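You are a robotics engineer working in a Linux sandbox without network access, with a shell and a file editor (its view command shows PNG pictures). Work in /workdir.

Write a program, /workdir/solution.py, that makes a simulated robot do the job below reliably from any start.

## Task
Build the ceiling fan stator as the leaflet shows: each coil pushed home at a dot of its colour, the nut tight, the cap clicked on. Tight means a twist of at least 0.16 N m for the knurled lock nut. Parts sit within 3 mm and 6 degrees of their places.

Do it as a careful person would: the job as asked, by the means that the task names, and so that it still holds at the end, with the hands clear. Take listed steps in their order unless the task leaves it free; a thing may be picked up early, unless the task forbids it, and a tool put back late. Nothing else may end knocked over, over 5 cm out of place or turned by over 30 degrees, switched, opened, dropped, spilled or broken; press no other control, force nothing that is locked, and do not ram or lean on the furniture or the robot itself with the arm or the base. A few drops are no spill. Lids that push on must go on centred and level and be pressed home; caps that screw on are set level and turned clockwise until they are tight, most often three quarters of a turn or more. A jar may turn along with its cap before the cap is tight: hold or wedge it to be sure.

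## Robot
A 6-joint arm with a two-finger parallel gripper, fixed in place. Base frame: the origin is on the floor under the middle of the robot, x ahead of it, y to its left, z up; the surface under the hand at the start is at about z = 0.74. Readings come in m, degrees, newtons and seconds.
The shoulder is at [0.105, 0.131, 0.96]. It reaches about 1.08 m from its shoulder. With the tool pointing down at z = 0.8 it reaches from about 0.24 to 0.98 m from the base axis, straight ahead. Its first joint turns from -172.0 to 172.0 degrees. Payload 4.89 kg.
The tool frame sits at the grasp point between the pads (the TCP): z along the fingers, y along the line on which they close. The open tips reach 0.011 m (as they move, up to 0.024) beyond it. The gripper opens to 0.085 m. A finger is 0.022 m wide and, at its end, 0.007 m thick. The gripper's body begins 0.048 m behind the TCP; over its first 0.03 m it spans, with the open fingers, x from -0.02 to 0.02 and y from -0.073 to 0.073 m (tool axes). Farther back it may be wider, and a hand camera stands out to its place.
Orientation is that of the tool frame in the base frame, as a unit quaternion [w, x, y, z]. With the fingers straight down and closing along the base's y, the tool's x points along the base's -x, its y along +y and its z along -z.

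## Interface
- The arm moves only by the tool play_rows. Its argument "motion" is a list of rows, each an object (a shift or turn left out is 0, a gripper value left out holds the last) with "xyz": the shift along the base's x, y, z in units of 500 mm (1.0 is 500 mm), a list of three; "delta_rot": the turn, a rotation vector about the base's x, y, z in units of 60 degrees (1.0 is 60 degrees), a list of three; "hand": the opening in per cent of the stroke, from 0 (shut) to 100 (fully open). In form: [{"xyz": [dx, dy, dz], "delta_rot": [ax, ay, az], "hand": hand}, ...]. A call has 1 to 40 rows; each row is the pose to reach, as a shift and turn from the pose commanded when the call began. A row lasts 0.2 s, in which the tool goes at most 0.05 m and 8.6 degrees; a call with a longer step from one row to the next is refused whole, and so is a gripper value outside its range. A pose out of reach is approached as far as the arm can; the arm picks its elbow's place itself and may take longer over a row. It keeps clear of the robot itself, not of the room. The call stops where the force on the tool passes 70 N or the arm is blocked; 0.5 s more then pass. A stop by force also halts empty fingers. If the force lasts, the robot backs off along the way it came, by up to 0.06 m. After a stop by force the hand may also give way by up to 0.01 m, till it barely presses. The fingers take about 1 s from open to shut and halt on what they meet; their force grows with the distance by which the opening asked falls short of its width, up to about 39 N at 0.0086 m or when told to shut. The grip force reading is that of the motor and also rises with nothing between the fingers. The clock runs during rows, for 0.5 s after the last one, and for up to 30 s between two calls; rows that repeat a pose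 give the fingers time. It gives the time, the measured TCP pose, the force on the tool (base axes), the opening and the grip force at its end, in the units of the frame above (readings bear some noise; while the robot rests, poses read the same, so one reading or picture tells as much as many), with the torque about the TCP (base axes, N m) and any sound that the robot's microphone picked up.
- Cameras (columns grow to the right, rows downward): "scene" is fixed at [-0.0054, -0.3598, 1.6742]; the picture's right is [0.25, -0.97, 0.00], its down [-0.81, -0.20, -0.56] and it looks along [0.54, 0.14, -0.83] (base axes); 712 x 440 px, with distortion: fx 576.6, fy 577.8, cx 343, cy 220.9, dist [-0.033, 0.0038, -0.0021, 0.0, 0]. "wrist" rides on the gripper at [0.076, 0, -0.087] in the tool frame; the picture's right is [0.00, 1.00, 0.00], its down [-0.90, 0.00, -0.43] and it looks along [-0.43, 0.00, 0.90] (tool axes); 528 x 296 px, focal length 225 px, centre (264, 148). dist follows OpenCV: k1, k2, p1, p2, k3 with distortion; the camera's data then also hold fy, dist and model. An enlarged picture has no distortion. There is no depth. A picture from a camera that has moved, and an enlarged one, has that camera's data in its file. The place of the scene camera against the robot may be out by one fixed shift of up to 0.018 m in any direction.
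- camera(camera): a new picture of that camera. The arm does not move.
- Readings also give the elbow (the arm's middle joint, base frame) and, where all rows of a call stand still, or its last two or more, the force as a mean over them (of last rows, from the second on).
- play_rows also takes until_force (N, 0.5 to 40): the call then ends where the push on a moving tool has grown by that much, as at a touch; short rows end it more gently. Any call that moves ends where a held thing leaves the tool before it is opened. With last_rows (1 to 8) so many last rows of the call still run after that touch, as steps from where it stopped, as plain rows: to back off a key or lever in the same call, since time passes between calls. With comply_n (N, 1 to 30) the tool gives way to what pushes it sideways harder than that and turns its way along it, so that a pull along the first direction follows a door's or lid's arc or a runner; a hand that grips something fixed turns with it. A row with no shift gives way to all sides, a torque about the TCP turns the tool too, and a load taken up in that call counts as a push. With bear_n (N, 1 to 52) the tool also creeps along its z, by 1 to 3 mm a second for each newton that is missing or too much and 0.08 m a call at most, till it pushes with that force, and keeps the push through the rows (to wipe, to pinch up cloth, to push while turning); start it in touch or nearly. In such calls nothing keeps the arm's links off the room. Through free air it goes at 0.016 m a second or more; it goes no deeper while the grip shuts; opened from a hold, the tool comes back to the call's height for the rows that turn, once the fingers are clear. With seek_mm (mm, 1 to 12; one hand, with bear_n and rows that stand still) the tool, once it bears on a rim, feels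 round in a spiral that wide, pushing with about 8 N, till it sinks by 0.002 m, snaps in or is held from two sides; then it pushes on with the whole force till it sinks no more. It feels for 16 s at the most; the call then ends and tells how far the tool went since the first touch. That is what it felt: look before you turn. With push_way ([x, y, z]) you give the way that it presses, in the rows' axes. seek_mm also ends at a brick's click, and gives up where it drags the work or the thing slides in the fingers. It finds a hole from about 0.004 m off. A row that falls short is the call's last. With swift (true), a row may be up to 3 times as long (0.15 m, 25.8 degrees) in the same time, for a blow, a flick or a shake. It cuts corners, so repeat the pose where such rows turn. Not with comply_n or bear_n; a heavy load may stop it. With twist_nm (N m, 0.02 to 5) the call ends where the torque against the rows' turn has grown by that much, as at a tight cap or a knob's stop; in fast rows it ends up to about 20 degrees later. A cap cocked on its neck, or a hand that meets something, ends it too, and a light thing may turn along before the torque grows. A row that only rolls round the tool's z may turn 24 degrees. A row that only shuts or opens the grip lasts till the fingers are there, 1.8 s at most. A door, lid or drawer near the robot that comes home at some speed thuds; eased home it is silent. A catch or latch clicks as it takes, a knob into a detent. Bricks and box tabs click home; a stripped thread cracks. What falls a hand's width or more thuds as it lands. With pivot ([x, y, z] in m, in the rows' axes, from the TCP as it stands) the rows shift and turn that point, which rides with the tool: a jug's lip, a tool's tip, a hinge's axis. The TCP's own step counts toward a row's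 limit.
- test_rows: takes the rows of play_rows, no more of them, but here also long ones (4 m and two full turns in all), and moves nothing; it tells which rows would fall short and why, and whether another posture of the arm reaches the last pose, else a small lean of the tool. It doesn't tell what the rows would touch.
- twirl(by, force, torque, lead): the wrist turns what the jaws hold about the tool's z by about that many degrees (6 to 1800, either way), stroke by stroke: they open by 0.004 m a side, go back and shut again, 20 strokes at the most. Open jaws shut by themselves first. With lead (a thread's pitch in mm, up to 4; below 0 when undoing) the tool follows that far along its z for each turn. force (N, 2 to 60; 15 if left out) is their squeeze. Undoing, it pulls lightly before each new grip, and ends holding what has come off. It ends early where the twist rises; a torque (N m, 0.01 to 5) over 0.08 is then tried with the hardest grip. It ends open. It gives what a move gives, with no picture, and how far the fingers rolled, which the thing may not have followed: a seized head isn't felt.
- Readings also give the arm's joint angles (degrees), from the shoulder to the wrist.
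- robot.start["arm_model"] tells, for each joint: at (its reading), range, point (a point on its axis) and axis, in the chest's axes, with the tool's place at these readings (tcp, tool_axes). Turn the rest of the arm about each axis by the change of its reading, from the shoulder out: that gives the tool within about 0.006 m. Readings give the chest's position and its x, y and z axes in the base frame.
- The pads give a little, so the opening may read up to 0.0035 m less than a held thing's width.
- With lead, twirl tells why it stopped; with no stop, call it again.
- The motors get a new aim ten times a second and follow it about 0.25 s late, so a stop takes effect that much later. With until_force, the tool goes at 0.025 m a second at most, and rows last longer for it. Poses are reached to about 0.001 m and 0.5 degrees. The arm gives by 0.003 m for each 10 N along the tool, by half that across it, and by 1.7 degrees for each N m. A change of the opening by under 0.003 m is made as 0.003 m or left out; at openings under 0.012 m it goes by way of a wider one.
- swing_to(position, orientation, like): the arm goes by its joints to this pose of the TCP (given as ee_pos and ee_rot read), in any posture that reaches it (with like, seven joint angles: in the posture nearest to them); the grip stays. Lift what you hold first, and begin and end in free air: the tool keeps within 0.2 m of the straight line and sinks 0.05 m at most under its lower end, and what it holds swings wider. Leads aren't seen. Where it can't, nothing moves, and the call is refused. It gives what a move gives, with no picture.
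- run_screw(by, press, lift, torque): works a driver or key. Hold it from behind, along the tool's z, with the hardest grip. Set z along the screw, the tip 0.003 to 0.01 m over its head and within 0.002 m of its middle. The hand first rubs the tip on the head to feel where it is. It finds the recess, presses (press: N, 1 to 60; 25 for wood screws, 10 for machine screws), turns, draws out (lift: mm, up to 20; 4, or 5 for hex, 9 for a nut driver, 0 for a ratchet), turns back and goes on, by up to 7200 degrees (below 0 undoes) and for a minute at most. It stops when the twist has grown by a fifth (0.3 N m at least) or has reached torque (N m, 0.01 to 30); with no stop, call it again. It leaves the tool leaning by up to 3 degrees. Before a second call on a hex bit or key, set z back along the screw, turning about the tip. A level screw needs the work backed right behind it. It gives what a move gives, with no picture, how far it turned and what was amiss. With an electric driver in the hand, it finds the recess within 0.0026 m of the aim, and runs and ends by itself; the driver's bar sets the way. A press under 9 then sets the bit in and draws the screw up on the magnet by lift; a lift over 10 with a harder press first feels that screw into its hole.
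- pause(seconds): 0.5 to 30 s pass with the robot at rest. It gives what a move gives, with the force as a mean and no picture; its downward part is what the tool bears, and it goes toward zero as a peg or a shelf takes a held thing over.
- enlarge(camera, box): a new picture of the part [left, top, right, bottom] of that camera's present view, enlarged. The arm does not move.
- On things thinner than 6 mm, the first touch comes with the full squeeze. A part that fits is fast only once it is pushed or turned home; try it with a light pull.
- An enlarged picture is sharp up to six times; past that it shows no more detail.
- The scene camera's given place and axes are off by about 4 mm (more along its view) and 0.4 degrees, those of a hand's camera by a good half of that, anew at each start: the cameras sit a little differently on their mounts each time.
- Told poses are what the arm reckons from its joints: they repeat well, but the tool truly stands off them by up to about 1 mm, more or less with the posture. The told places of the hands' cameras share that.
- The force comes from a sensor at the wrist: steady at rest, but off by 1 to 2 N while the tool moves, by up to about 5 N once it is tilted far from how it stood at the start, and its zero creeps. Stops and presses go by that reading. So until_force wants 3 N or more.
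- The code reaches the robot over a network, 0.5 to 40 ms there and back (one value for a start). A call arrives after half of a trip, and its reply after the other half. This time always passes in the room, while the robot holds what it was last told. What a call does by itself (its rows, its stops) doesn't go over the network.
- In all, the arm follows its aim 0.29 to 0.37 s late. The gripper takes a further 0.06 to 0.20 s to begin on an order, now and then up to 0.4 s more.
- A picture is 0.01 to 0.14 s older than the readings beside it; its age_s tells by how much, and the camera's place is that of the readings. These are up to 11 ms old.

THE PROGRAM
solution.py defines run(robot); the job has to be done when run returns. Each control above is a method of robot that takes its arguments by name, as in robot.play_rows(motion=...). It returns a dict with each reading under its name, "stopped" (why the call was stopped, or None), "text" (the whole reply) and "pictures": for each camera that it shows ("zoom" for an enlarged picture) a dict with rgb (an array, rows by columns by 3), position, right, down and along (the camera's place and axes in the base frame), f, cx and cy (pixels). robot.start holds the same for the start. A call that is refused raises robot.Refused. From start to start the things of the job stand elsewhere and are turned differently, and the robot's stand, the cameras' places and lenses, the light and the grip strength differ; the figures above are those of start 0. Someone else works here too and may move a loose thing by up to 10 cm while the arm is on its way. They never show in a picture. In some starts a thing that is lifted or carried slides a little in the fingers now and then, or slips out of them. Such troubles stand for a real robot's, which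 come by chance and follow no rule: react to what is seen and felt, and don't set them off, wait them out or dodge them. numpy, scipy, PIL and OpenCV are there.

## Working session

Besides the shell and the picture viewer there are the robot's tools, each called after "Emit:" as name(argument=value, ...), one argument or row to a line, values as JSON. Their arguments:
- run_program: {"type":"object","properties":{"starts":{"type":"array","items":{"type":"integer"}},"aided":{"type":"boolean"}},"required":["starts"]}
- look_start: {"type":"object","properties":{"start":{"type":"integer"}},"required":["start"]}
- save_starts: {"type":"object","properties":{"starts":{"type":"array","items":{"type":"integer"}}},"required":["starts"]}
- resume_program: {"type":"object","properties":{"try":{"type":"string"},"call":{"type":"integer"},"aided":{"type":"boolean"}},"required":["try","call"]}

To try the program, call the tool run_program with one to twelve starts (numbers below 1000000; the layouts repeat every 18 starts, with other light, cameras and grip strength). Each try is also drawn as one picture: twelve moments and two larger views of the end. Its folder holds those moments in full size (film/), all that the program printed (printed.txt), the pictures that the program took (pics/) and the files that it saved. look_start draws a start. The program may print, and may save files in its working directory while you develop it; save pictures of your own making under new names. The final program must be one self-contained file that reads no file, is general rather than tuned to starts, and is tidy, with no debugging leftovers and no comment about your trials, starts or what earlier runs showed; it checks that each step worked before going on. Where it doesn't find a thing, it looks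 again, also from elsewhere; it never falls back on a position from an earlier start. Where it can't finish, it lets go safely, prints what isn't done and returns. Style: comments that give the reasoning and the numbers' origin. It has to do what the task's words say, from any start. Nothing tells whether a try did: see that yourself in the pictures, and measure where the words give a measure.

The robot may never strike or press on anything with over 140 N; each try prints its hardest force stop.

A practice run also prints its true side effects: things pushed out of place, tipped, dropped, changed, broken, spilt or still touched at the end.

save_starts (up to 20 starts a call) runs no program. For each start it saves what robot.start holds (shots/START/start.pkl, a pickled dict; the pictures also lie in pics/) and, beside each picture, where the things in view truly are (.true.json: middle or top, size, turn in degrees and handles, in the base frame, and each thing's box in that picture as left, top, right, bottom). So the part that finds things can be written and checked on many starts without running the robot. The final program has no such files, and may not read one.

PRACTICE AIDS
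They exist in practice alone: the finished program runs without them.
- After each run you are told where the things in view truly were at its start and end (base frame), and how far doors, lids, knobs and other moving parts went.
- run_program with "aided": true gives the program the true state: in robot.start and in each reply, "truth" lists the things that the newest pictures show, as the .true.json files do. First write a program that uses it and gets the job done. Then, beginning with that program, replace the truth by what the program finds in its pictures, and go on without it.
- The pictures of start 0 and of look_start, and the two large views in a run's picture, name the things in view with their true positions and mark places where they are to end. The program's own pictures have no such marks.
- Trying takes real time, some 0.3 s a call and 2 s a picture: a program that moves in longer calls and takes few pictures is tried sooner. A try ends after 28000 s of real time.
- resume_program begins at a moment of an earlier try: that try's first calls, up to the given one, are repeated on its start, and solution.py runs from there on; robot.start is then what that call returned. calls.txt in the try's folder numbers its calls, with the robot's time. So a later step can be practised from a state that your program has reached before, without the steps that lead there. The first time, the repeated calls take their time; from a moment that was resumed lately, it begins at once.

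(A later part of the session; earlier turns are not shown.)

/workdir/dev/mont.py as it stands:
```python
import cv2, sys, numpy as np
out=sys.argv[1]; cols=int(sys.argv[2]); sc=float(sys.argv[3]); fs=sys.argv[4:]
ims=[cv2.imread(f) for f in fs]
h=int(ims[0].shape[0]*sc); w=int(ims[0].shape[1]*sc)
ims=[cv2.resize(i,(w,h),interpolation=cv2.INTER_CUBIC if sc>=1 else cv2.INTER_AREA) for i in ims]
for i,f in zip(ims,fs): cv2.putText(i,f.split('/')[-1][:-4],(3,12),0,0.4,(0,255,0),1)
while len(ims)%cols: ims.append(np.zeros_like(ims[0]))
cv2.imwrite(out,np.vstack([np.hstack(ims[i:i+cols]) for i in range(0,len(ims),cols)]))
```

Emit:
run_program(
  starts=[18000,27001,36002,45003,54004,63005,72006,81007,90008,99009,108010,117011],
  aided=false,
)

```text
start 18000: the program ran to its end; ended at 1657 s after 829 calls; force stops 0; side effects: none; picture: runs/037_start18000/film.png
truly, at the start (base frame, m): red coil middle [0.767, -0.279, 0.766], turned 87.0 degrees; red coil middle [0.817, -0.235, 0.766], turned 82.0 degrees; yellow coil middle [0.793, -0.101, 0.766], turned -75.0 degrees; yellow coil middle [0.694, -0.182, 0.766], turned 48.0 degrees; blue coil middle [0.732, 0.03, 0.751], turned 118.0 degrees; blue coil middle [0.789, -0.03, 0.751], turned -121.0 degrees; red coil middle [0.672, -0.078, 0.766], turned -135.0 degrees; red coil middle [0.739, -0.163, 0.766], turned -113.0 degrees; yellow coil middle [0.664, -0.139, 0.766], turned 78.0 degrees; yellow coil middle [0.714, -0.12, 0.766], turned -45.0 degrees; blue coil middle [0.878, -0.182, 0.766], turned 7.0 degrees; blue coil middle [0.598, -0.052, 0.76], turned 87.0 degrees; joint cup middle [0.421, -0.57, 0.757], turned 126.0 degrees; shaft spacer middle [0.548, -0.433, 0.762],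 turned -78.0 degrees; shaft bearing middle [0.525, -0.504, 0.757], turned -135.0 degrees; fibre washer middle [0.392, -0.484, 0.763], turned -135.0 degrees
truly, at the end (base frame, m): red coil middle [0.636, -0.27, 0.809], turned 45.0 degrees; red coil middle [0.578, -0.368, 0.809], turned -105.0 degrees; yellow coil middle [0.609, -0.369, 0.809], turned 105.0 degrees; yellow coil middle [0.58, -0.254, 0.809], turned 105.0 degrees; blue coil middle [0.651, -0.296, 0.809], turned -165.0 degrees; blue coil middle [0.651, -0.327, 0.809], turned 165.0 degrees; red coil middle [0.553, -0.353, 0.809], turned -135.0 degrees; red coil middle [0.61, -0.254, 0.809], turned -105.0 degrees; yellow coil middle [0.636, -0.354, 0.809], turned 135.0 degrees; yellow coil middle [0.553, -0.269, 0.809], turned -45.0 degrees; blue coil middle [0.537, -0.296, 0.809], turned -15.0 degrees; blue coil middle [0.537, -0.326, 0.809], turned 15.0 degrees; joint cup middle [0.595, -0.311, 0.821], turned -161.0 degrees; shaft spacer middle [0.595, -0.312, 0.829], turned -50.0 degrees; shaft bearing middle [0.595, -0.311, 0.844], turned -118.0 degrees; knurled lock nut middle [0.594, -0.311, 0.859], turned -109.0 degrees
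Trying again: the part slipped out of the fingers
Trying again: the part slipped out of the fingers
Trying again: the part slipped out of the fingers
Trying again: the part slipped out of the fingers
The stator is built.

start 27001: the program ran to its end; ended at 1349 s after 662 calls; force stops 0; side effects: none; picture: runs/037_start27001/film.png
truly, at the start (base frame, m): red coil middle [0.749, -0.183, 0.766], turned -90.0 degrees; red coil middle [0.799, -0.134, 0.766], turned -45.0 degrees; yellow coil middle [0.795, -0.053, 0.766], turned -135.0 degrees; yellow coil middle [0.718, -0.131, 0.766], turned -135.0 degrees; blue coil middle [0.668, 0.093, 0.754], turned 73.0 degrees; blue coil middle [0.753, -0.011, 0.766], turned -45.0 degrees; red coil middle [0.655, 0.035, 0.766], turned 142.0 degrees; red coil middle [0.732, -0.087, 0.766], turned -31.0 degrees; yellow coil middle [0.675, -0.088, 0.766], turned -45.0 degrees; yellow coil middle [0.709, -0.023, 0.766], turned -5.0 degrees; blue coil middle [0.883, -0.056, 0.751], turned 170.0 degrees; blue coil middle [0.613, -0.086, 0.766], turned -149.0 degrees; joint cup middle [0.485, -0.484, 0.757], turned 165.0 degrees; shaft spacer middle [0.452, -0.377, 0.762], turned -159.0 degrees; shaft bearing middle [0.472, -0.312, 0.757], turned -82.0 degrees; fibre washer middle [0.392, -0.414, 0.763], turned -135.0 degrees
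truly, at the end (base frame, m): red coil middle [0.636, -0.199, 0.809], turned -135.0 degrees; red coil middle [0.552, -0.282, 0.809], turned 45.0 degrees; yellow coil middle [0.635, -0.283, 0.809], turned 135.0 degrees; yellow coil middle [0.579, -0.183, 0.809], turned 105.0 degrees; blue coil middle [0.651, -0.256, 0.809], turned 165.0 degrees; blue coil middle [0.537, -0.225, 0.809], turned -15.0 degrees; red coil middle [0.578, -0.297, 0.809], turned -105.0 degrees; red coil middle [0.61, -0.184, 0.809], turned -105.0 degrees; yellow coil middle [0.553, -0.198, 0.809], turned -45.0 degrees; yellow coil middle [0.609, -0.298, 0.809], turned 105.0 degrees; blue coil middle [0.651, -0.226, 0.809], turned 15.0 degrees; blue coil middle [0.537, -0.255, 0.809], turned -165.0 degrees; joint cup middle [0.594, -0.24, 0.821], turned -172.0 degrees; shaft spacer middle [0.594, -0.241, 0.829], turned -137.0 degrees; shaft bearing middle [0.594, -0.241, 0.844], turned -107.0 degrees; knurled lock nut middle [0.594, -0.241, 0.858], turned 6.0 degrees
The stator is built.

start 36002: the program ran to its end; ended at 1382 s after 658 calls; force stops 0; side effects: none; picture: runs/037_start36002/film.png
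truly, at the start (base frame, m): red coil middle [0.901, -0.157, 0.766], turned 105.0 degrees; red coil middle [0.885, -0.097, 0.766], turned -79.0 degrees; yellow coil middle [0.94, 0.04, 0.751], turned -34.0 degrees; yellow coil middle [0.812, -0.129, 0.766], turned -78.0 degrees; blue coil middle [0.799, 0.092, 0.766], turned 126.0 degrees; blue coil middle [0.859, 0.025, 0.766], turned -45.0 degrees; red coil middle [0.732, 0.043, 0.766], turned -71.0 degrees; red coil middle [0.863, -0.034, 0.766], turned 178.0 degrees; yellow coil middle [0.781, -0.053, 0.766], turned -45.0 degrees; yellow coil middle [0.82, -0.014, 0.766], turned -45.0 degrees; blue coil middle [0.962, -0.1, 0.766], turned -75.0 degrees; blue coil middle [0.749, 0.004, 0.766], turned 39.0 degrees; joint cup middle [0.62, -0.418, 0.757], turned -31.0 degrees; shaft spacer middle [0.579, -0.276, 0.762], turned 18.0 degrees; shaft bearing middle [0.552, -0.325, 0.757], turned -135.0 degrees; fibre washer middle [0.499, -0.378, 0.763], turned -135.0 degrees
truly, at the end (base frame, m): red coil middle [0.742, -0.163, 0.809], turned 45.0 degrees; red coil middle [0.716, -0.148, 0.809], turned -105.0 degrees; yellow coil middle [0.741, -0.247, 0.809], turned -45.0 degrees; yellow coil middle [0.686, -0.148, 0.809], turned 105.0 degrees; blue coil middle [0.757, -0.19, 0.809], turned 15.0 degrees; blue coil middle [0.643, -0.22, 0.809], turned 15.0 degrees; red coil middle [0.684, -0.262, 0.809], turned 75.0 degrees; red coil middle [0.658, -0.247, 0.809], turned -135.0 degrees; yellow coil middle [0.659, -0.163, 0.809], turned -45.0 degrees; yellow coil middle [0.715, -0.262, 0.809], turned 105.0 degrees; blue coil middle [0.757, -0.221, 0.809], turned -15.0 degrees; blue coil middle [0.643, -0.189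, 0.809], turned -15.0 degrees; joint cup middle [0.7, -0.205, 0.821], turned -15.0 degrees; shaft spacer middle [0.7, -0.205, 0.829], turned 3.0 degrees; shaft bearing middle [0.7, -0.205, 0.844], turned -119.0 degrees; knurled lock nut middle [0.7, -0.205, 0.858], turned -23.0 degrees
The stator is built.

start 45003: the program ran to its end; ended at 1500 s after 715 calls; force stops 0; side effects: none; picture: runs/037_start45003/film.png
truly, at the start (base frame, m): red coil middle [0.891, -0.279, 0.766], turned 166.0 degrees; red coil middle [0.908, -0.226, 0.766], turned 172.0 degrees; yellow coil middle [0.949, -0.14, 0.766], turned -65.0 degrees; yellow coil middle [0.839, -0.236, 0.766], turned 74.0 degrees; blue coil middle [0.782, -0.013, 0.754], turned 50.0 degrees; blue coil middle [0.919, -0.078, 0.766], turned -152.0 degrees; red coil middle [0.813, -0.078, 0.766], turned -135.0 degrees; red coil middle [0.898, -0.163, 0.766], turned -135.0 degrees; yellow coil middle [0.826, -0.181, 0.766], turned 160.0 degrees; yellow coil middle [0.856, -0.12, 0.766], turned -45.0 degrees; blue coil middle [1.013, -0.158, 0.766], turned 90.0 degrees; blue coil middle [0.739, -0.104, 0.766], turned -70.0 degrees; joint cup middle [0.678, -0.486, 0.757], turned -62.0 degrees; shaft spacer middle [0.676, -0.399, 0.762], turned 38.0 degrees; shaft bearing middle [0.597, -0.379, 0.757], turned -51.0 degrees; fibre washer middle [0.534, -0.484, 0.763], turned -135.0 degrees
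truly, at the end (base frame, m): red coil middle [0.778, -0.27, 0.809], turned 45.0 degrees; red coil middle [0.752, -0.255, 0.809], turned 75.0 degrees; yellow coil middle [0.75, -0.369, 0.809], turned 105.0 degrees; yellow coil middle [0.721, -0.254, 0.809], turned 105.0 degrees; blue coil middle [0.793, -0.297, 0.809], turned -165.0 degrees; blue coil middle [0.679, -0.327, 0.809], turned -165.0 degrees; red coil middle [0.72, -0.368, 0.809], turned -105.0 degrees; red coil middle [0.694, -0.353, 0.809], turned -135.0 degrees; yellow coil middle [0.695, -0.269, 0.809], turned 135.0 degrees; yellow coil middle [0.777, -0.354, 0.809], turned -45.0 degrees; blue coil middle [0.793, -0.328, 0.809], turned -15.0 degrees; blue coil middle [0.679, -0.296, 0.809], turned -15.0 degrees; joint cup middle [0.735, -0.311, 0.821], turned -51.0 degrees; shaft spacer middle [0.736, -0.312, 0.829], turned -57.0 degrees; shaft bearing middle [0.736, -0.312, 0.844], turned -48.0 degrees; knurled lock nut middle [0.736, -0.312, 0.858], turned -72.0 degrees
Trying again: the part slipped out of the fingers
The stator is built.

start 54004: the program ran to its end; ended at 1444 s after 719 calls; force stops 0; side effects: none; picture: runs/037_start54004/film.png
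truly, at the start (base frame, m): red coil middle [0.778, -0.315, 0.766], turned 62.0 degrees; red coil middle [0.799, -0.276, 0.766], turned -45.0 degrees; yellow coil middle [0.795, -0.194, 0.766], turned -135.0 degrees; yellow coil middle [0.718, -0.272, 0.766], turned -135.0 degrees; blue coil middle [0.676, -0.007, 0.751], turned -60.0 degrees; blue coil middle [0.776, -0.153, 0.766], turned 61.0 degrees; red coil middle [0.632, -0.112, 0.766], turned -152.0 degrees; red coil middle [0.757, -0.233, 0.766], turned -135.0 degrees; yellow coil middle [0.675, -0.23, 0.766], turned -45.0 degrees; yellow coil middle [0.714, -0.204, 0.766], turned 150.0 degrees; blue coil middle [0.864, -0.269, 0.766], turned -39.0 degrees; blue coil middle [0.603, -0.189, 0.766], turned 134.0 degrees; joint cup middle [0.522, -0.512, 0.757], turned -135.0 degrees; shaft spacer middle [0.437, -0.59, 0.762], turned 102.0 degrees; shaft bearing middle [0.468, -0.41, 0.757], turned 41.0 degrees; fibre washer middle [0.392, -0.555, 0.763], turned -135.0 degrees
truly, at the end (base frame, m): red coil middle [0.637, -0.34, 0.809], turned 45.0 degrees; red coil middle [0.553, -0.424, 0.809], turned 45.0 degrees; yellow coil middle [0.637, -0.424, 0.809], turned 135.0 degrees; yellow coil middle [0.58, -0.325, 0.809], turned 105.0 degrees; blue coil middle [0.652, -0.367, 0.809], turned -165.0 degrees; blue coil middle [0.652, -0.398, 0.809], turned 165.0 degrees; red coil middle [0.58, -0.439, 0.809], turned -105.0 degrees; red coil middle [0.611, -0.325, 0.809], turned 75.0 degrees; yellow coil middle [0.554, -0.34, 0.809], turned -45.0 degrees; yellow coil middle [0.61, -0.439, 0.809], turned -75.0 degrees; blue coil middle [0.538, -0.397, 0.809], turned 15.0 degrees; blue coil middle [0.538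, -0.366, 0.809], turned 165.0 degrees; joint cup middle [0.595, -0.382, 0.821], turned -99.0 degrees; shaft spacer middle [0.595, -0.382, 0.829], turned 85.0 degrees; shaft bearing middle [0.595, -0.382, 0.844], turned 8.0 degrees; knurled lock nut middle [0.595, -0.382, 0.858], turned 6.0 degrees
Trying again: the coil does not go onto its tooth
Trying again: the coil has slid too far in the fingers
The stator is built.

start 63005: the program ran to its end; ended at 1914 s after 914 calls; force stops 0; side effects: none; picture: runs/037_start63005/film.png
truly, at the start (base frame, m): red coil middle [0.844, -0.375, 0.766], turned 113.0 degrees; red coil middle [0.925, -0.346, 0.766], turned 23.0 degrees; yellow coil middle [0.902, -0.23, 0.766], turned -135.0 degrees; yellow coil middle [0.812, -0.327, 0.766], turned -149.0 degrees; blue coil middle [0.776, -0.125, 0.766], turned -14.0 degrees; blue coil middle [0.884, -0.174, 0.766], turned 172.0 degrees; red coil middle [0.687, -0.153, 0.751], turned -95.0 degrees; red coil middle [0.863, -0.269, 0.766], turned -135.0 degrees; yellow coil middle [0.727, -0.266, 0.766], turned 32.0 degrees; yellow coil middle [0.82, -0.226, 0.766], turned -45.0 degrees; blue coil middle [1.0, -0.25, 0.751], turned -179.0 degrees; blue coil middle [0.69, -0.218, 0.766], turned -159.0 degrees; joint cup middle [0.578, -0.562, 0.757], turned 179.0 degrees; shaft spacer middle [0.505, -0.653, 0.762], turned -171.0 degrees; shaft bearing middle [0.554, -0.447, 0.757], turned -82.0 degrees; fibre washer middle [0.499, -0.59, 0.763], turned -135.0 degrees
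truly, at the end (base frame, m): red coil middle [0.742, -0.376, 0.809], turned 45.0 degrees; red coil middle [0.659, -0.459, 0.809], turned -135.0 degrees; yellow coil middle [0.742, -0.46, 0.809], turned 135.0 degrees; yellow coil middle [0.685, -0.36, 0.809], turned 105.0 degrees; blue coil middle [0.643, -0.432, 0.809], turned 15.0 degrees; blue coil middle [0.757, -0.433, 0.809], turned 165.0 degrees; red coil middle [0.685, -0.474, 0.809], turned -105.0 degrees; red coil middle [0.716, -0.361, 0.809], turned 75.0 degrees; yellow coil middle [0.659, -0.375, 0.809], turned -45.0 degrees; yellow coil middle [0.715, -0.475, 0.809], turned 105.0 degrees; blue coil middle [0.757, -0.402, 0.809], turned -165.0 degrees; blue coil middle [0.643, -0.402, 0.809], turned 165.0 degrees; joint cup middle [0.701, -0.417, 0.821], turned -164.0 degrees; shaft spacer middle [0.7, -0.418, 0.829], turned -158.0 degrees; shaft bearing middle [0.7, -0.418, 0.844], turned -83.0 degrees; knurled lock nut middle [0.7, -0.417, 0.859], turned -109.0 degrees
Trying again: the washer does not go onto the shaft
The stator is built.

start 72006: the program ran to its end; ended at 1881 s after 947 calls; force stops 0; side effects: none; picture: runs/037_start72006/film.png
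truly, at the start (base frame, m): red coil middle [0.96, -0.206, 0.766], turned 128.0 degrees; red coil middle [0.976, -0.17, 0.766], turned -45.0 degrees; yellow coil middle [0.989, -0.098, 0.766], turned 84.0 degrees; yellow coil middle [0.888, -0.191, 0.766], turned -8.0 degrees; blue coil middle [0.841, 0.063, 0.754], turned 100.0 degrees; blue coil middle [0.999, -0.026, 0.751], turned -166.0 degrees; red coil middle [0.786, 0.013, 0.754], turned -59.0 degrees; red coil middle [0.933, -0.127, 0.766], turned -135.0 degrees; yellow coil middle [0.852, -0.124, 0.766], turned -45.0 degrees; yellow coil middle [0.891, -0.085, 0.766], turned -45.0 degrees; blue coil middle [1.015, -0.131, 0.766], turned -45.0 degrees; blue coil middle [0.718, -0.051, 0.751], turned -122.0 degrees; joint cup middle [0.737, -0.424, 0.757], turned 161.0 degrees; shaft spacer middle [0.595, -0.309, 0.762], turned -126.0 degrees; shaft bearing middle [0.665, -0.341, 0.757], turned 148.0 degrees; fibre washer middle [0.569, -0.449, 0.763], turned -135.0 degrees
truly, at the end (base frame, m): red coil middle [0.729, -0.318, 0.809], turned -135.0 degrees; red coil middle [0.787, -0.22, 0.809], turned -105.0 degrees; yellow coil middle [0.812, -0.319, 0.809], turned 135.0 degrees; yellow coil middle [0.756, -0.219, 0.809], turned -75.0 degrees; blue coil middle [0.828, -0.262, 0.809], turned 15.0 degrees; blue coil middle [0.828, -0.292, 0.809], turned -15.0 degrees; red coil middle [0.755, -0.333, 0.809], turned 75.0 degrees; red coil middle [0.813, -0.235, 0.809], turned 45.0 degrees; yellow coil middle [0.73, -0.234, 0.809], turned -45.0 degrees; yellow coil middle [0.786, -0.334, 0.809], turned 105.0 degrees; blue coil middle [0.714, -0.26, 0.809], turned -15.0 degrees; blue coil middle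 [0.714, -0.291, 0.809], turned 15.0 degrees; joint cup middle [0.771, -0.276, 0.821], turned 174.0 degrees; shaft spacer middle [0.771, -0.276, 0.829], turned -111.0 degrees; shaft bearing middle [0.771, -0.277, 0.844], turned 135.0 degrees; knurled lock nut middle [0.771, -0.276, 0.859], turned 3.0 degrees
Trying again: the fingers did not close on the red coil
Trying again: the coil has slid too far in the fingers
Trying again: the coil has slid too far in the fingers
Trying again: the part slipped out of the fingers
Trying again: the part slipped out of the fingers
The stator is built.

start 81007: the program ran to its end; ended at 1584 s after 732 calls; force stops 0; side effects: none; picture: runs/037_start81007/film.png
truly, at the start (base frame, m): red coil middle [0.89, -0.305, 0.766], turned -112.0 degrees; red coil middle [0.905, -0.24, 0.766], turned -45.0 degrees; yellow coil middle [0.961, -0.133, 0.751], turned -47.0 degrees; yellow coil middle [0.789, -0.243, 0.766], turned -45.0 degrees; blue coil middle [0.854, -0.069, 0.766], turned 121.0 degrees; blue coil middle [0.859, -0.117, 0.766], turned -45.0 degrees; red coil middle [0.776, -0.145, 0.766], turned -132.0 degrees; red coil middle [0.863, -0.198, 0.766], turned -135.0 degrees; yellow coil middle [0.781, -0.194, 0.766], turned -45.0 degrees; yellow coil middle [0.82, -0.156, 0.766], turned -45.0 degrees; blue coil middle [0.95, -0.257, 0.766], turned -95.0 degrees; blue coil middle [0.706, -0.129, 0.766], turned -140.0 degrees; joint cup middle [0.665, -0.479, 0.757], turned -130.0 degrees; shaft spacer middle [0.61, -0.518, 0.762], turned -111.0 degrees; shaft bearing middle [0.588, -0.439, 0.757], turned 161.0 degrees; fibre washer middle [0.499, -0.52, 0.763], turned -135.0 degrees
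truly, at the end (base frame, m): red coil middle [0.742, -0.305, 0.809], turned -135.0 degrees; red coil middle [0.684, -0.403, 0.809], turned 75.0 degrees; yellow coil middle [0.741, -0.389, 0.809], turned -45.0 degrees; yellow coil middle [0.686, -0.29, 0.809], turned -75.0 degrees; blue coil middle [0.757, -0.332, 0.809], turned 15.0 degrees; blue coil middle [0.757, -0.363, 0.809], turned 165.0 degrees; red coil middle [0.716, -0.29, 0.809], turned 75.0 degrees; red coil middle [0.659, -0.388, 0.809], turned -135.0 degrees; yellow coil middle [0.659, -0.305, 0.809], turned -45.0 degrees; yellow coil middle [0.715, -0.404, 0.809], turned 105.0 degrees; blue coil middle [0.643, -0.362, 0.809], turned 15.0 degrees; blue coil middle [0.643, -0.331, 0.809], turned 165.0 degrees; joint cup middle [0.7, -0.347, 0.821], turned -94.0 degrees; shaft spacer middle [0.7, -0.347, 0.829], turned -90.0 degrees; shaft bearing middle [0.7, -0.347, 0.844], turned -145.0 degrees; knurled lock nut middle [0.7, -0.347, 0.859], turned -125.0 degrees
Trying again: the part slipped out of the fingers
The stator is built.

start 90008: the program ran to its end; ended at 1412 s after 682 calls; force stops 0; side effects: none; picture: runs/037_start90008/film.png
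truly, at the start (base frame, m): red coil middle [0.76, -0.173, 0.766], turned -45.0 degrees; red coil middle [0.799, -0.134, 0.766], turned -45.0 degrees; yellow coil middle [0.8, -0.071, 0.766], turned -85.0 degrees; yellow coil middle [0.718, -0.131, 0.766], turned -135.0 degrees; blue coil middle [0.707, 0.014, 0.766], turned -91.0 degrees; blue coil middle [0.801, 0.032, 0.751], turned 144.0 degrees; red coil middle [0.669, -0.028, 0.766], turned 19.0 degrees; red coil middle [0.765, -0.105, 0.766], turned -117.0 degrees; yellow coil middle [0.675, -0.088, 0.766], turned -45.0 degrees; yellow coil middle [0.742, -0.049, 0.766], turned 150.0 degrees; blue coil middle [0.838, -0.095, 0.766], turned -45.0 degrees; blue coil middle [0.605, 0.041, 0.751], turned 5.0 degrees; joint cup middle [0.546, -0.376, 0.757], turned -52.0 degrees; shaft spacer middle [0.389, -0.47, 0.762], turned -163.0 degrees; shaft bearing middle [0.467, -0.279, 0.757], turned 96.0 degrees; fibre washer middle [0.392, -0.414, 0.763], turned -135.0 degrees
truly, at the end (base frame, m): red coil middle [0.636, -0.199, 0.809], turned -135.0 degrees; red coil middle [0.578, -0.297, 0.809], turned 75.0 degrees; yellow coil middle [0.636, -0.283, 0.809], turned -45.0 degrees; yellow coil middle [0.58, -0.183, 0.809], turned 105.0 degrees; blue coil middle [0.538, -0.224, 0.809], turned -15.0 degrees; blue coil middle [0.652, -0.225, 0.809], turned -165.0 degrees; red coil middle [0.553, -0.282, 0.809], turned 45.0 degrees; red coil middle [0.61, -0.184, 0.809], turned 75.0 degrees; yellow coil middle [0.553, -0.198, 0.809], turned -45.0 degrees; yellow coil middle [0.609, -0.298, 0.809], turned -75.0 degrees; blue coil middle [0.537, -0.255, 0.809], turned 15.0 degrees; blue coil middle [0.651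, -0.256, 0.809], turned 165.0 degrees; joint cup middle [0.595, -0.24, 0.821], turned -30.0 degrees; shaft spacer middle [0.595, -0.241, 0.829], turned -124.0 degrees; shaft bearing middle [0.595, -0.24, 0.844], turned 69.0 degrees; knurled lock nut middle [0.594, -0.24, 0.858], turned 6.0 degrees
Trying again: the part slipped out of the fingers
The stator is built.

start 99009: the program ran to its end; ended at 1461 s after 706 calls; force stops 0; side effects: none; picture: runs/037_start99009/film.png
truly, at the start (base frame, m): red coil middle [0.834, -0.202, 0.766], turned 119.0 degrees; red coil middle [0.898, -0.167, 0.766], turned 53.0 degrees; yellow coil middle [0.875, -0.055, 0.766], turned -81.0 degrees; yellow coil middle [0.781, -0.157, 0.766], turned 59.0 degrees; blue coil middle [0.753, 0.104, 0.754], turned 59.0 degrees; blue coil middle [0.791, 0.0, 0.766], turned -159.0 degrees; red coil middle [0.693, 0.045, 0.754], turned -1.0 degrees; red coil middle [0.827, -0.092, 0.766], turned -135.0 degrees; yellow coil middle [0.729, -0.06, 0.766], turned 102.0 degrees; yellow coil middle [0.785, -0.05, 0.766], turned -45.0 degrees; blue coil middle [0.938, -0.121, 0.766], turned 42.0 degrees; blue coil middle [0.657, 0.022, 0.754], turned 44.0 degrees; joint cup middle [0.515, -0.508, 0.757], turned -72.0 degrees; shaft spacer middle [0.605, -0.364, 0.762], turned 78.0 degrees; shaft bearing middle [0.597, -0.447, 0.757], turned 168.0 degrees; fibre washer middle [0.463, -0.414, 0.763], turned -135.0 degrees
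truly, at the end (base frame, m): red coil middle [0.707, -0.199, 0.809], turned 45.0 degrees; red coil middle [0.623, -0.282, 0.809], turned 45.0 degrees; yellow coil middle [0.706, -0.283, 0.809], turned -45.0 degrees; yellow coil middle [0.65, -0.184, 0.809], turned -75.0 degrees; blue coil middle [0.722, -0.226, 0.809], turned -165.0 degrees; blue coil middle [0.608, -0.225, 0.809], turned 165.0 degrees; red coil middle [0.649, -0.298, 0.809], turned 75.0 degrees; red coil middle [0.681, -0.184, 0.809], turned 75.0 degrees; yellow coil middle [0.624, -0.199, 0.809], turned 135.0 degrees; yellow coil middle [0.679, -0.298, 0.809], turned 105.0 degrees; blue coil middle [0.608, -0.255, 0.809], turned 15.0 degrees; blue coil middle [0.722, -0.257, 0.809], turned -15.0 degrees; joint cup middle [0.665, -0.241, 0.821], turned -46.0 degrees; shaft spacer middle [0.665, -0.241, 0.829], turned 124.0 degrees; shaft bearing middle [0.665, -0.241, 0.844], turned 180.0 degrees; knurled lock nut middle [0.665, -0.241, 0.858], turned -106.0 degrees
Trying again: the fingers did not close on the red coil
The stator is built.

start 108010: the program ran to its end; ended at 1488 s after 711 calls; force stops 0; side effects: none; picture: runs/037_start108010/film.png
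truly, at the start (base frame, m): red coil middle [0.824, -0.163, 0.766], turned -59.0 degrees; red coil middle [0.87, -0.135, 0.766], turned -45.0 degrees; yellow coil middle [0.88, -0.077, 0.766], turned -9.0 degrees; yellow coil middle [0.788, -0.131, 0.766], turned -135.0 degrees; blue coil middle [0.732, 0.105, 0.751], turned -123.0 degrees; blue coil middle [0.824, -0.011, 0.766], turned -45.0 degrees; red coil middle [0.709, 0.06, 0.754], turned 86.0 degrees; red coil middle [0.827, -0.092, 0.766], turned -135.0 degrees; yellow coil middle [0.746, -0.089, 0.766], turned -45.0 degrees; yellow coil middle [0.785, -0.05, 0.766], turned -45.0 degrees; blue coil middle [0.951, -0.1, 0.766], turned -126.0 degrees; blue coil middle [0.706, -0.002, 0.766], turned -143.0 degrees; joint cup middle [0.561, -0.46, 0.757], turned -166.0 degrees; shaft spacer middle [0.616, -0.376, 0.762], turned 36.0 degrees; shaft bearing middle [0.544, -0.306, 0.757], turned -59.0 degrees; fibre washer middle [0.463, -0.414, 0.763], turned -135.0 degrees
truly, at the end (base frame, m): red coil middle [0.707, -0.199, 0.809], turned -135.0 degrees; red coil middle [0.623, -0.282, 0.809], turned 45.0 degrees; yellow coil middle [0.706, -0.283, 0.809], turned -45.0 degrees; yellow coil middle [0.65, -0.184, 0.809], turned 105.0 degrees; blue coil middle [0.722, -0.226, 0.809], turned -165.0 degrees; blue coil middle [0.608, -0.256, 0.809], turned 15.0 degrees; red coil middle [0.649, -0.298, 0.809], turned 75.0 degrees; red coil middle [0.681, -0.184, 0.809], turned 75.0 degrees; yellow coil middle [0.624, -0.199, 0.809], turned -45.0 degrees; yellow coil middle [0.68, -0.298, 0.809], turned 105.0 degrees; blue coil middle [0.722, -0.257, 0.809], turned -15.0 degrees; blue coil middle [0.608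, -0.225, 0.809], turned 165.0 degrees; joint cup middle [0.665, -0.241, 0.821], turned -169.0 degrees; shaft spacer middle [0.665, -0.241, 0.829], turned 62.0 degrees; shaft bearing middle [0.665, -0.241, 0.844], turned -78.0 degrees; knurled lock nut middle [0.665, -0.241, 0.859], turned -27.0 degrees
Trying again: the part slipped out of the fingers
Trying again: the part slipped out of the fingers
The stator is built.

start 117011: the program ran to its end; ended at 1632 s after 793 calls; force stops 0; side effects: none; picture: runs/037_start117011/film.png
truly, at the start (base frame, m): red coil middle [0.921, -0.293, 0.766], turned 38.0 degrees; red coil middle [0.976, -0.241, 0.766], turned -45.0 degrees; yellow coil middle [1.037, -0.14, 0.751], turned 147.0 degrees; yellow coil middle [0.894, -0.237, 0.766], turned -135.0 degrees; blue coil middle [0.84, -0.013, 0.754], turned -166.0 degrees; blue coil middle [0.917, -0.148, 0.766], turned -27.0 degrees; red coil middle [0.845, -0.13, 0.766], turned -1.0 degrees; red coil middle [0.933, -0.198, 0.766], turned -135.0 degrees; yellow coil middle [0.822, -0.222, 0.766], turned 6.0 degrees; yellow coil middle [0.877, -0.176, 0.766], turned -60.0 degrees; blue coil middle [1.063, -0.169, 0.751], turned 131.0 degrees; blue coil middle [0.752, -0.105, 0.754], turned -79.0 degrees; joint cup middle [0.682, -0.542, 0.757], turned -64.0 degrees; shaft spacer middle [0.503, -0.511, 0.762], turned -151.0 degrees; shaft bearing middle [0.713, -0.454, 0.757], turned 85.0 degrees; fibre washer middle [0.569, -0.52, 0.763], turned -135.0 degrees
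truly, at the end (base frame, m): red coil middle [0.813, -0.305, 0.809], turned -135.0 degrees; red coil middle [0.755, -0.404, 0.809], turned 75.0 degrees; yellow coil middle [0.813, -0.389, 0.809], turned -45.0 degrees; yellow coil middle [0.73, -0.305, 0.809], turned 135.0 degrees; blue coil middle [0.828, -0.363, 0.809], turned -15.0 degrees; blue coil middle [0.714, -0.331, 0.809], turned -15.0 degrees; red coil middle [0.73, -0.389, 0.809], turned 45.0 degrees; red coil middle [0.787, -0.29, 0.809], turned 75.0 degrees; yellow coil middle [0.757, -0.29, 0.809], turned 105.0 degrees; yellow coil middle [0.786, -0.404, 0.809], turned 105.0 degrees; blue coil middle [0.828, -0.332, 0.809], turned 15.0 degrees; blue coil middle [0.714, -0.362, 0.809], turned 15.0 degrees; joint cup middle [0.772, -0.347, 0.821], turned -54.0 degrees; shaft spacer middle [0.772, -0.347, 0.829], turned -82.0 degrees; shaft bearing middle [0.771, -0.347, 0.844], turned 131.0 degrees; knurled lock nut middle [0.771, -0.347, 0.858], turned 162.0 degrees
Trying again: the part slipped out of the fingers
The stator is built.
```

```bash
cd /workdir && md5sum solution.py dev/final_backup.py && ls runs | tail -15 && ls runs/037_start63005 runs/037_start63005/film && python3 dev/mont.py /tmp/m.png 4 0.6 runs/037_*/film/11_*.png
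```

```text
c3bad3078b854c2e0fe029d78bcfd6e4  solution.py
c3bad3078b854c2e0fe029d78bcfd6e4  dev/final_backup.py
034_start196
035_start134
036_start134
037_start108010
037_start117011
037_start18000
037_start27001
037_start36002
037_start45003
037_start54004
037_start63005
037_start72006
037_start81007
037_start90008
037_start99009
runs/037_start63005:
calls.txt
film
film.png
pics
printed.txt
solution.py

runs/037_start63005/film:
00_0s.png
01_56s.png
02_161s.png
03_225s.png
04_315s.png
05_435s.png
06_669s.png
07_917s.png
08_1196s.png
09_1411s.png
10_1649s.png
11_1914s.png
```

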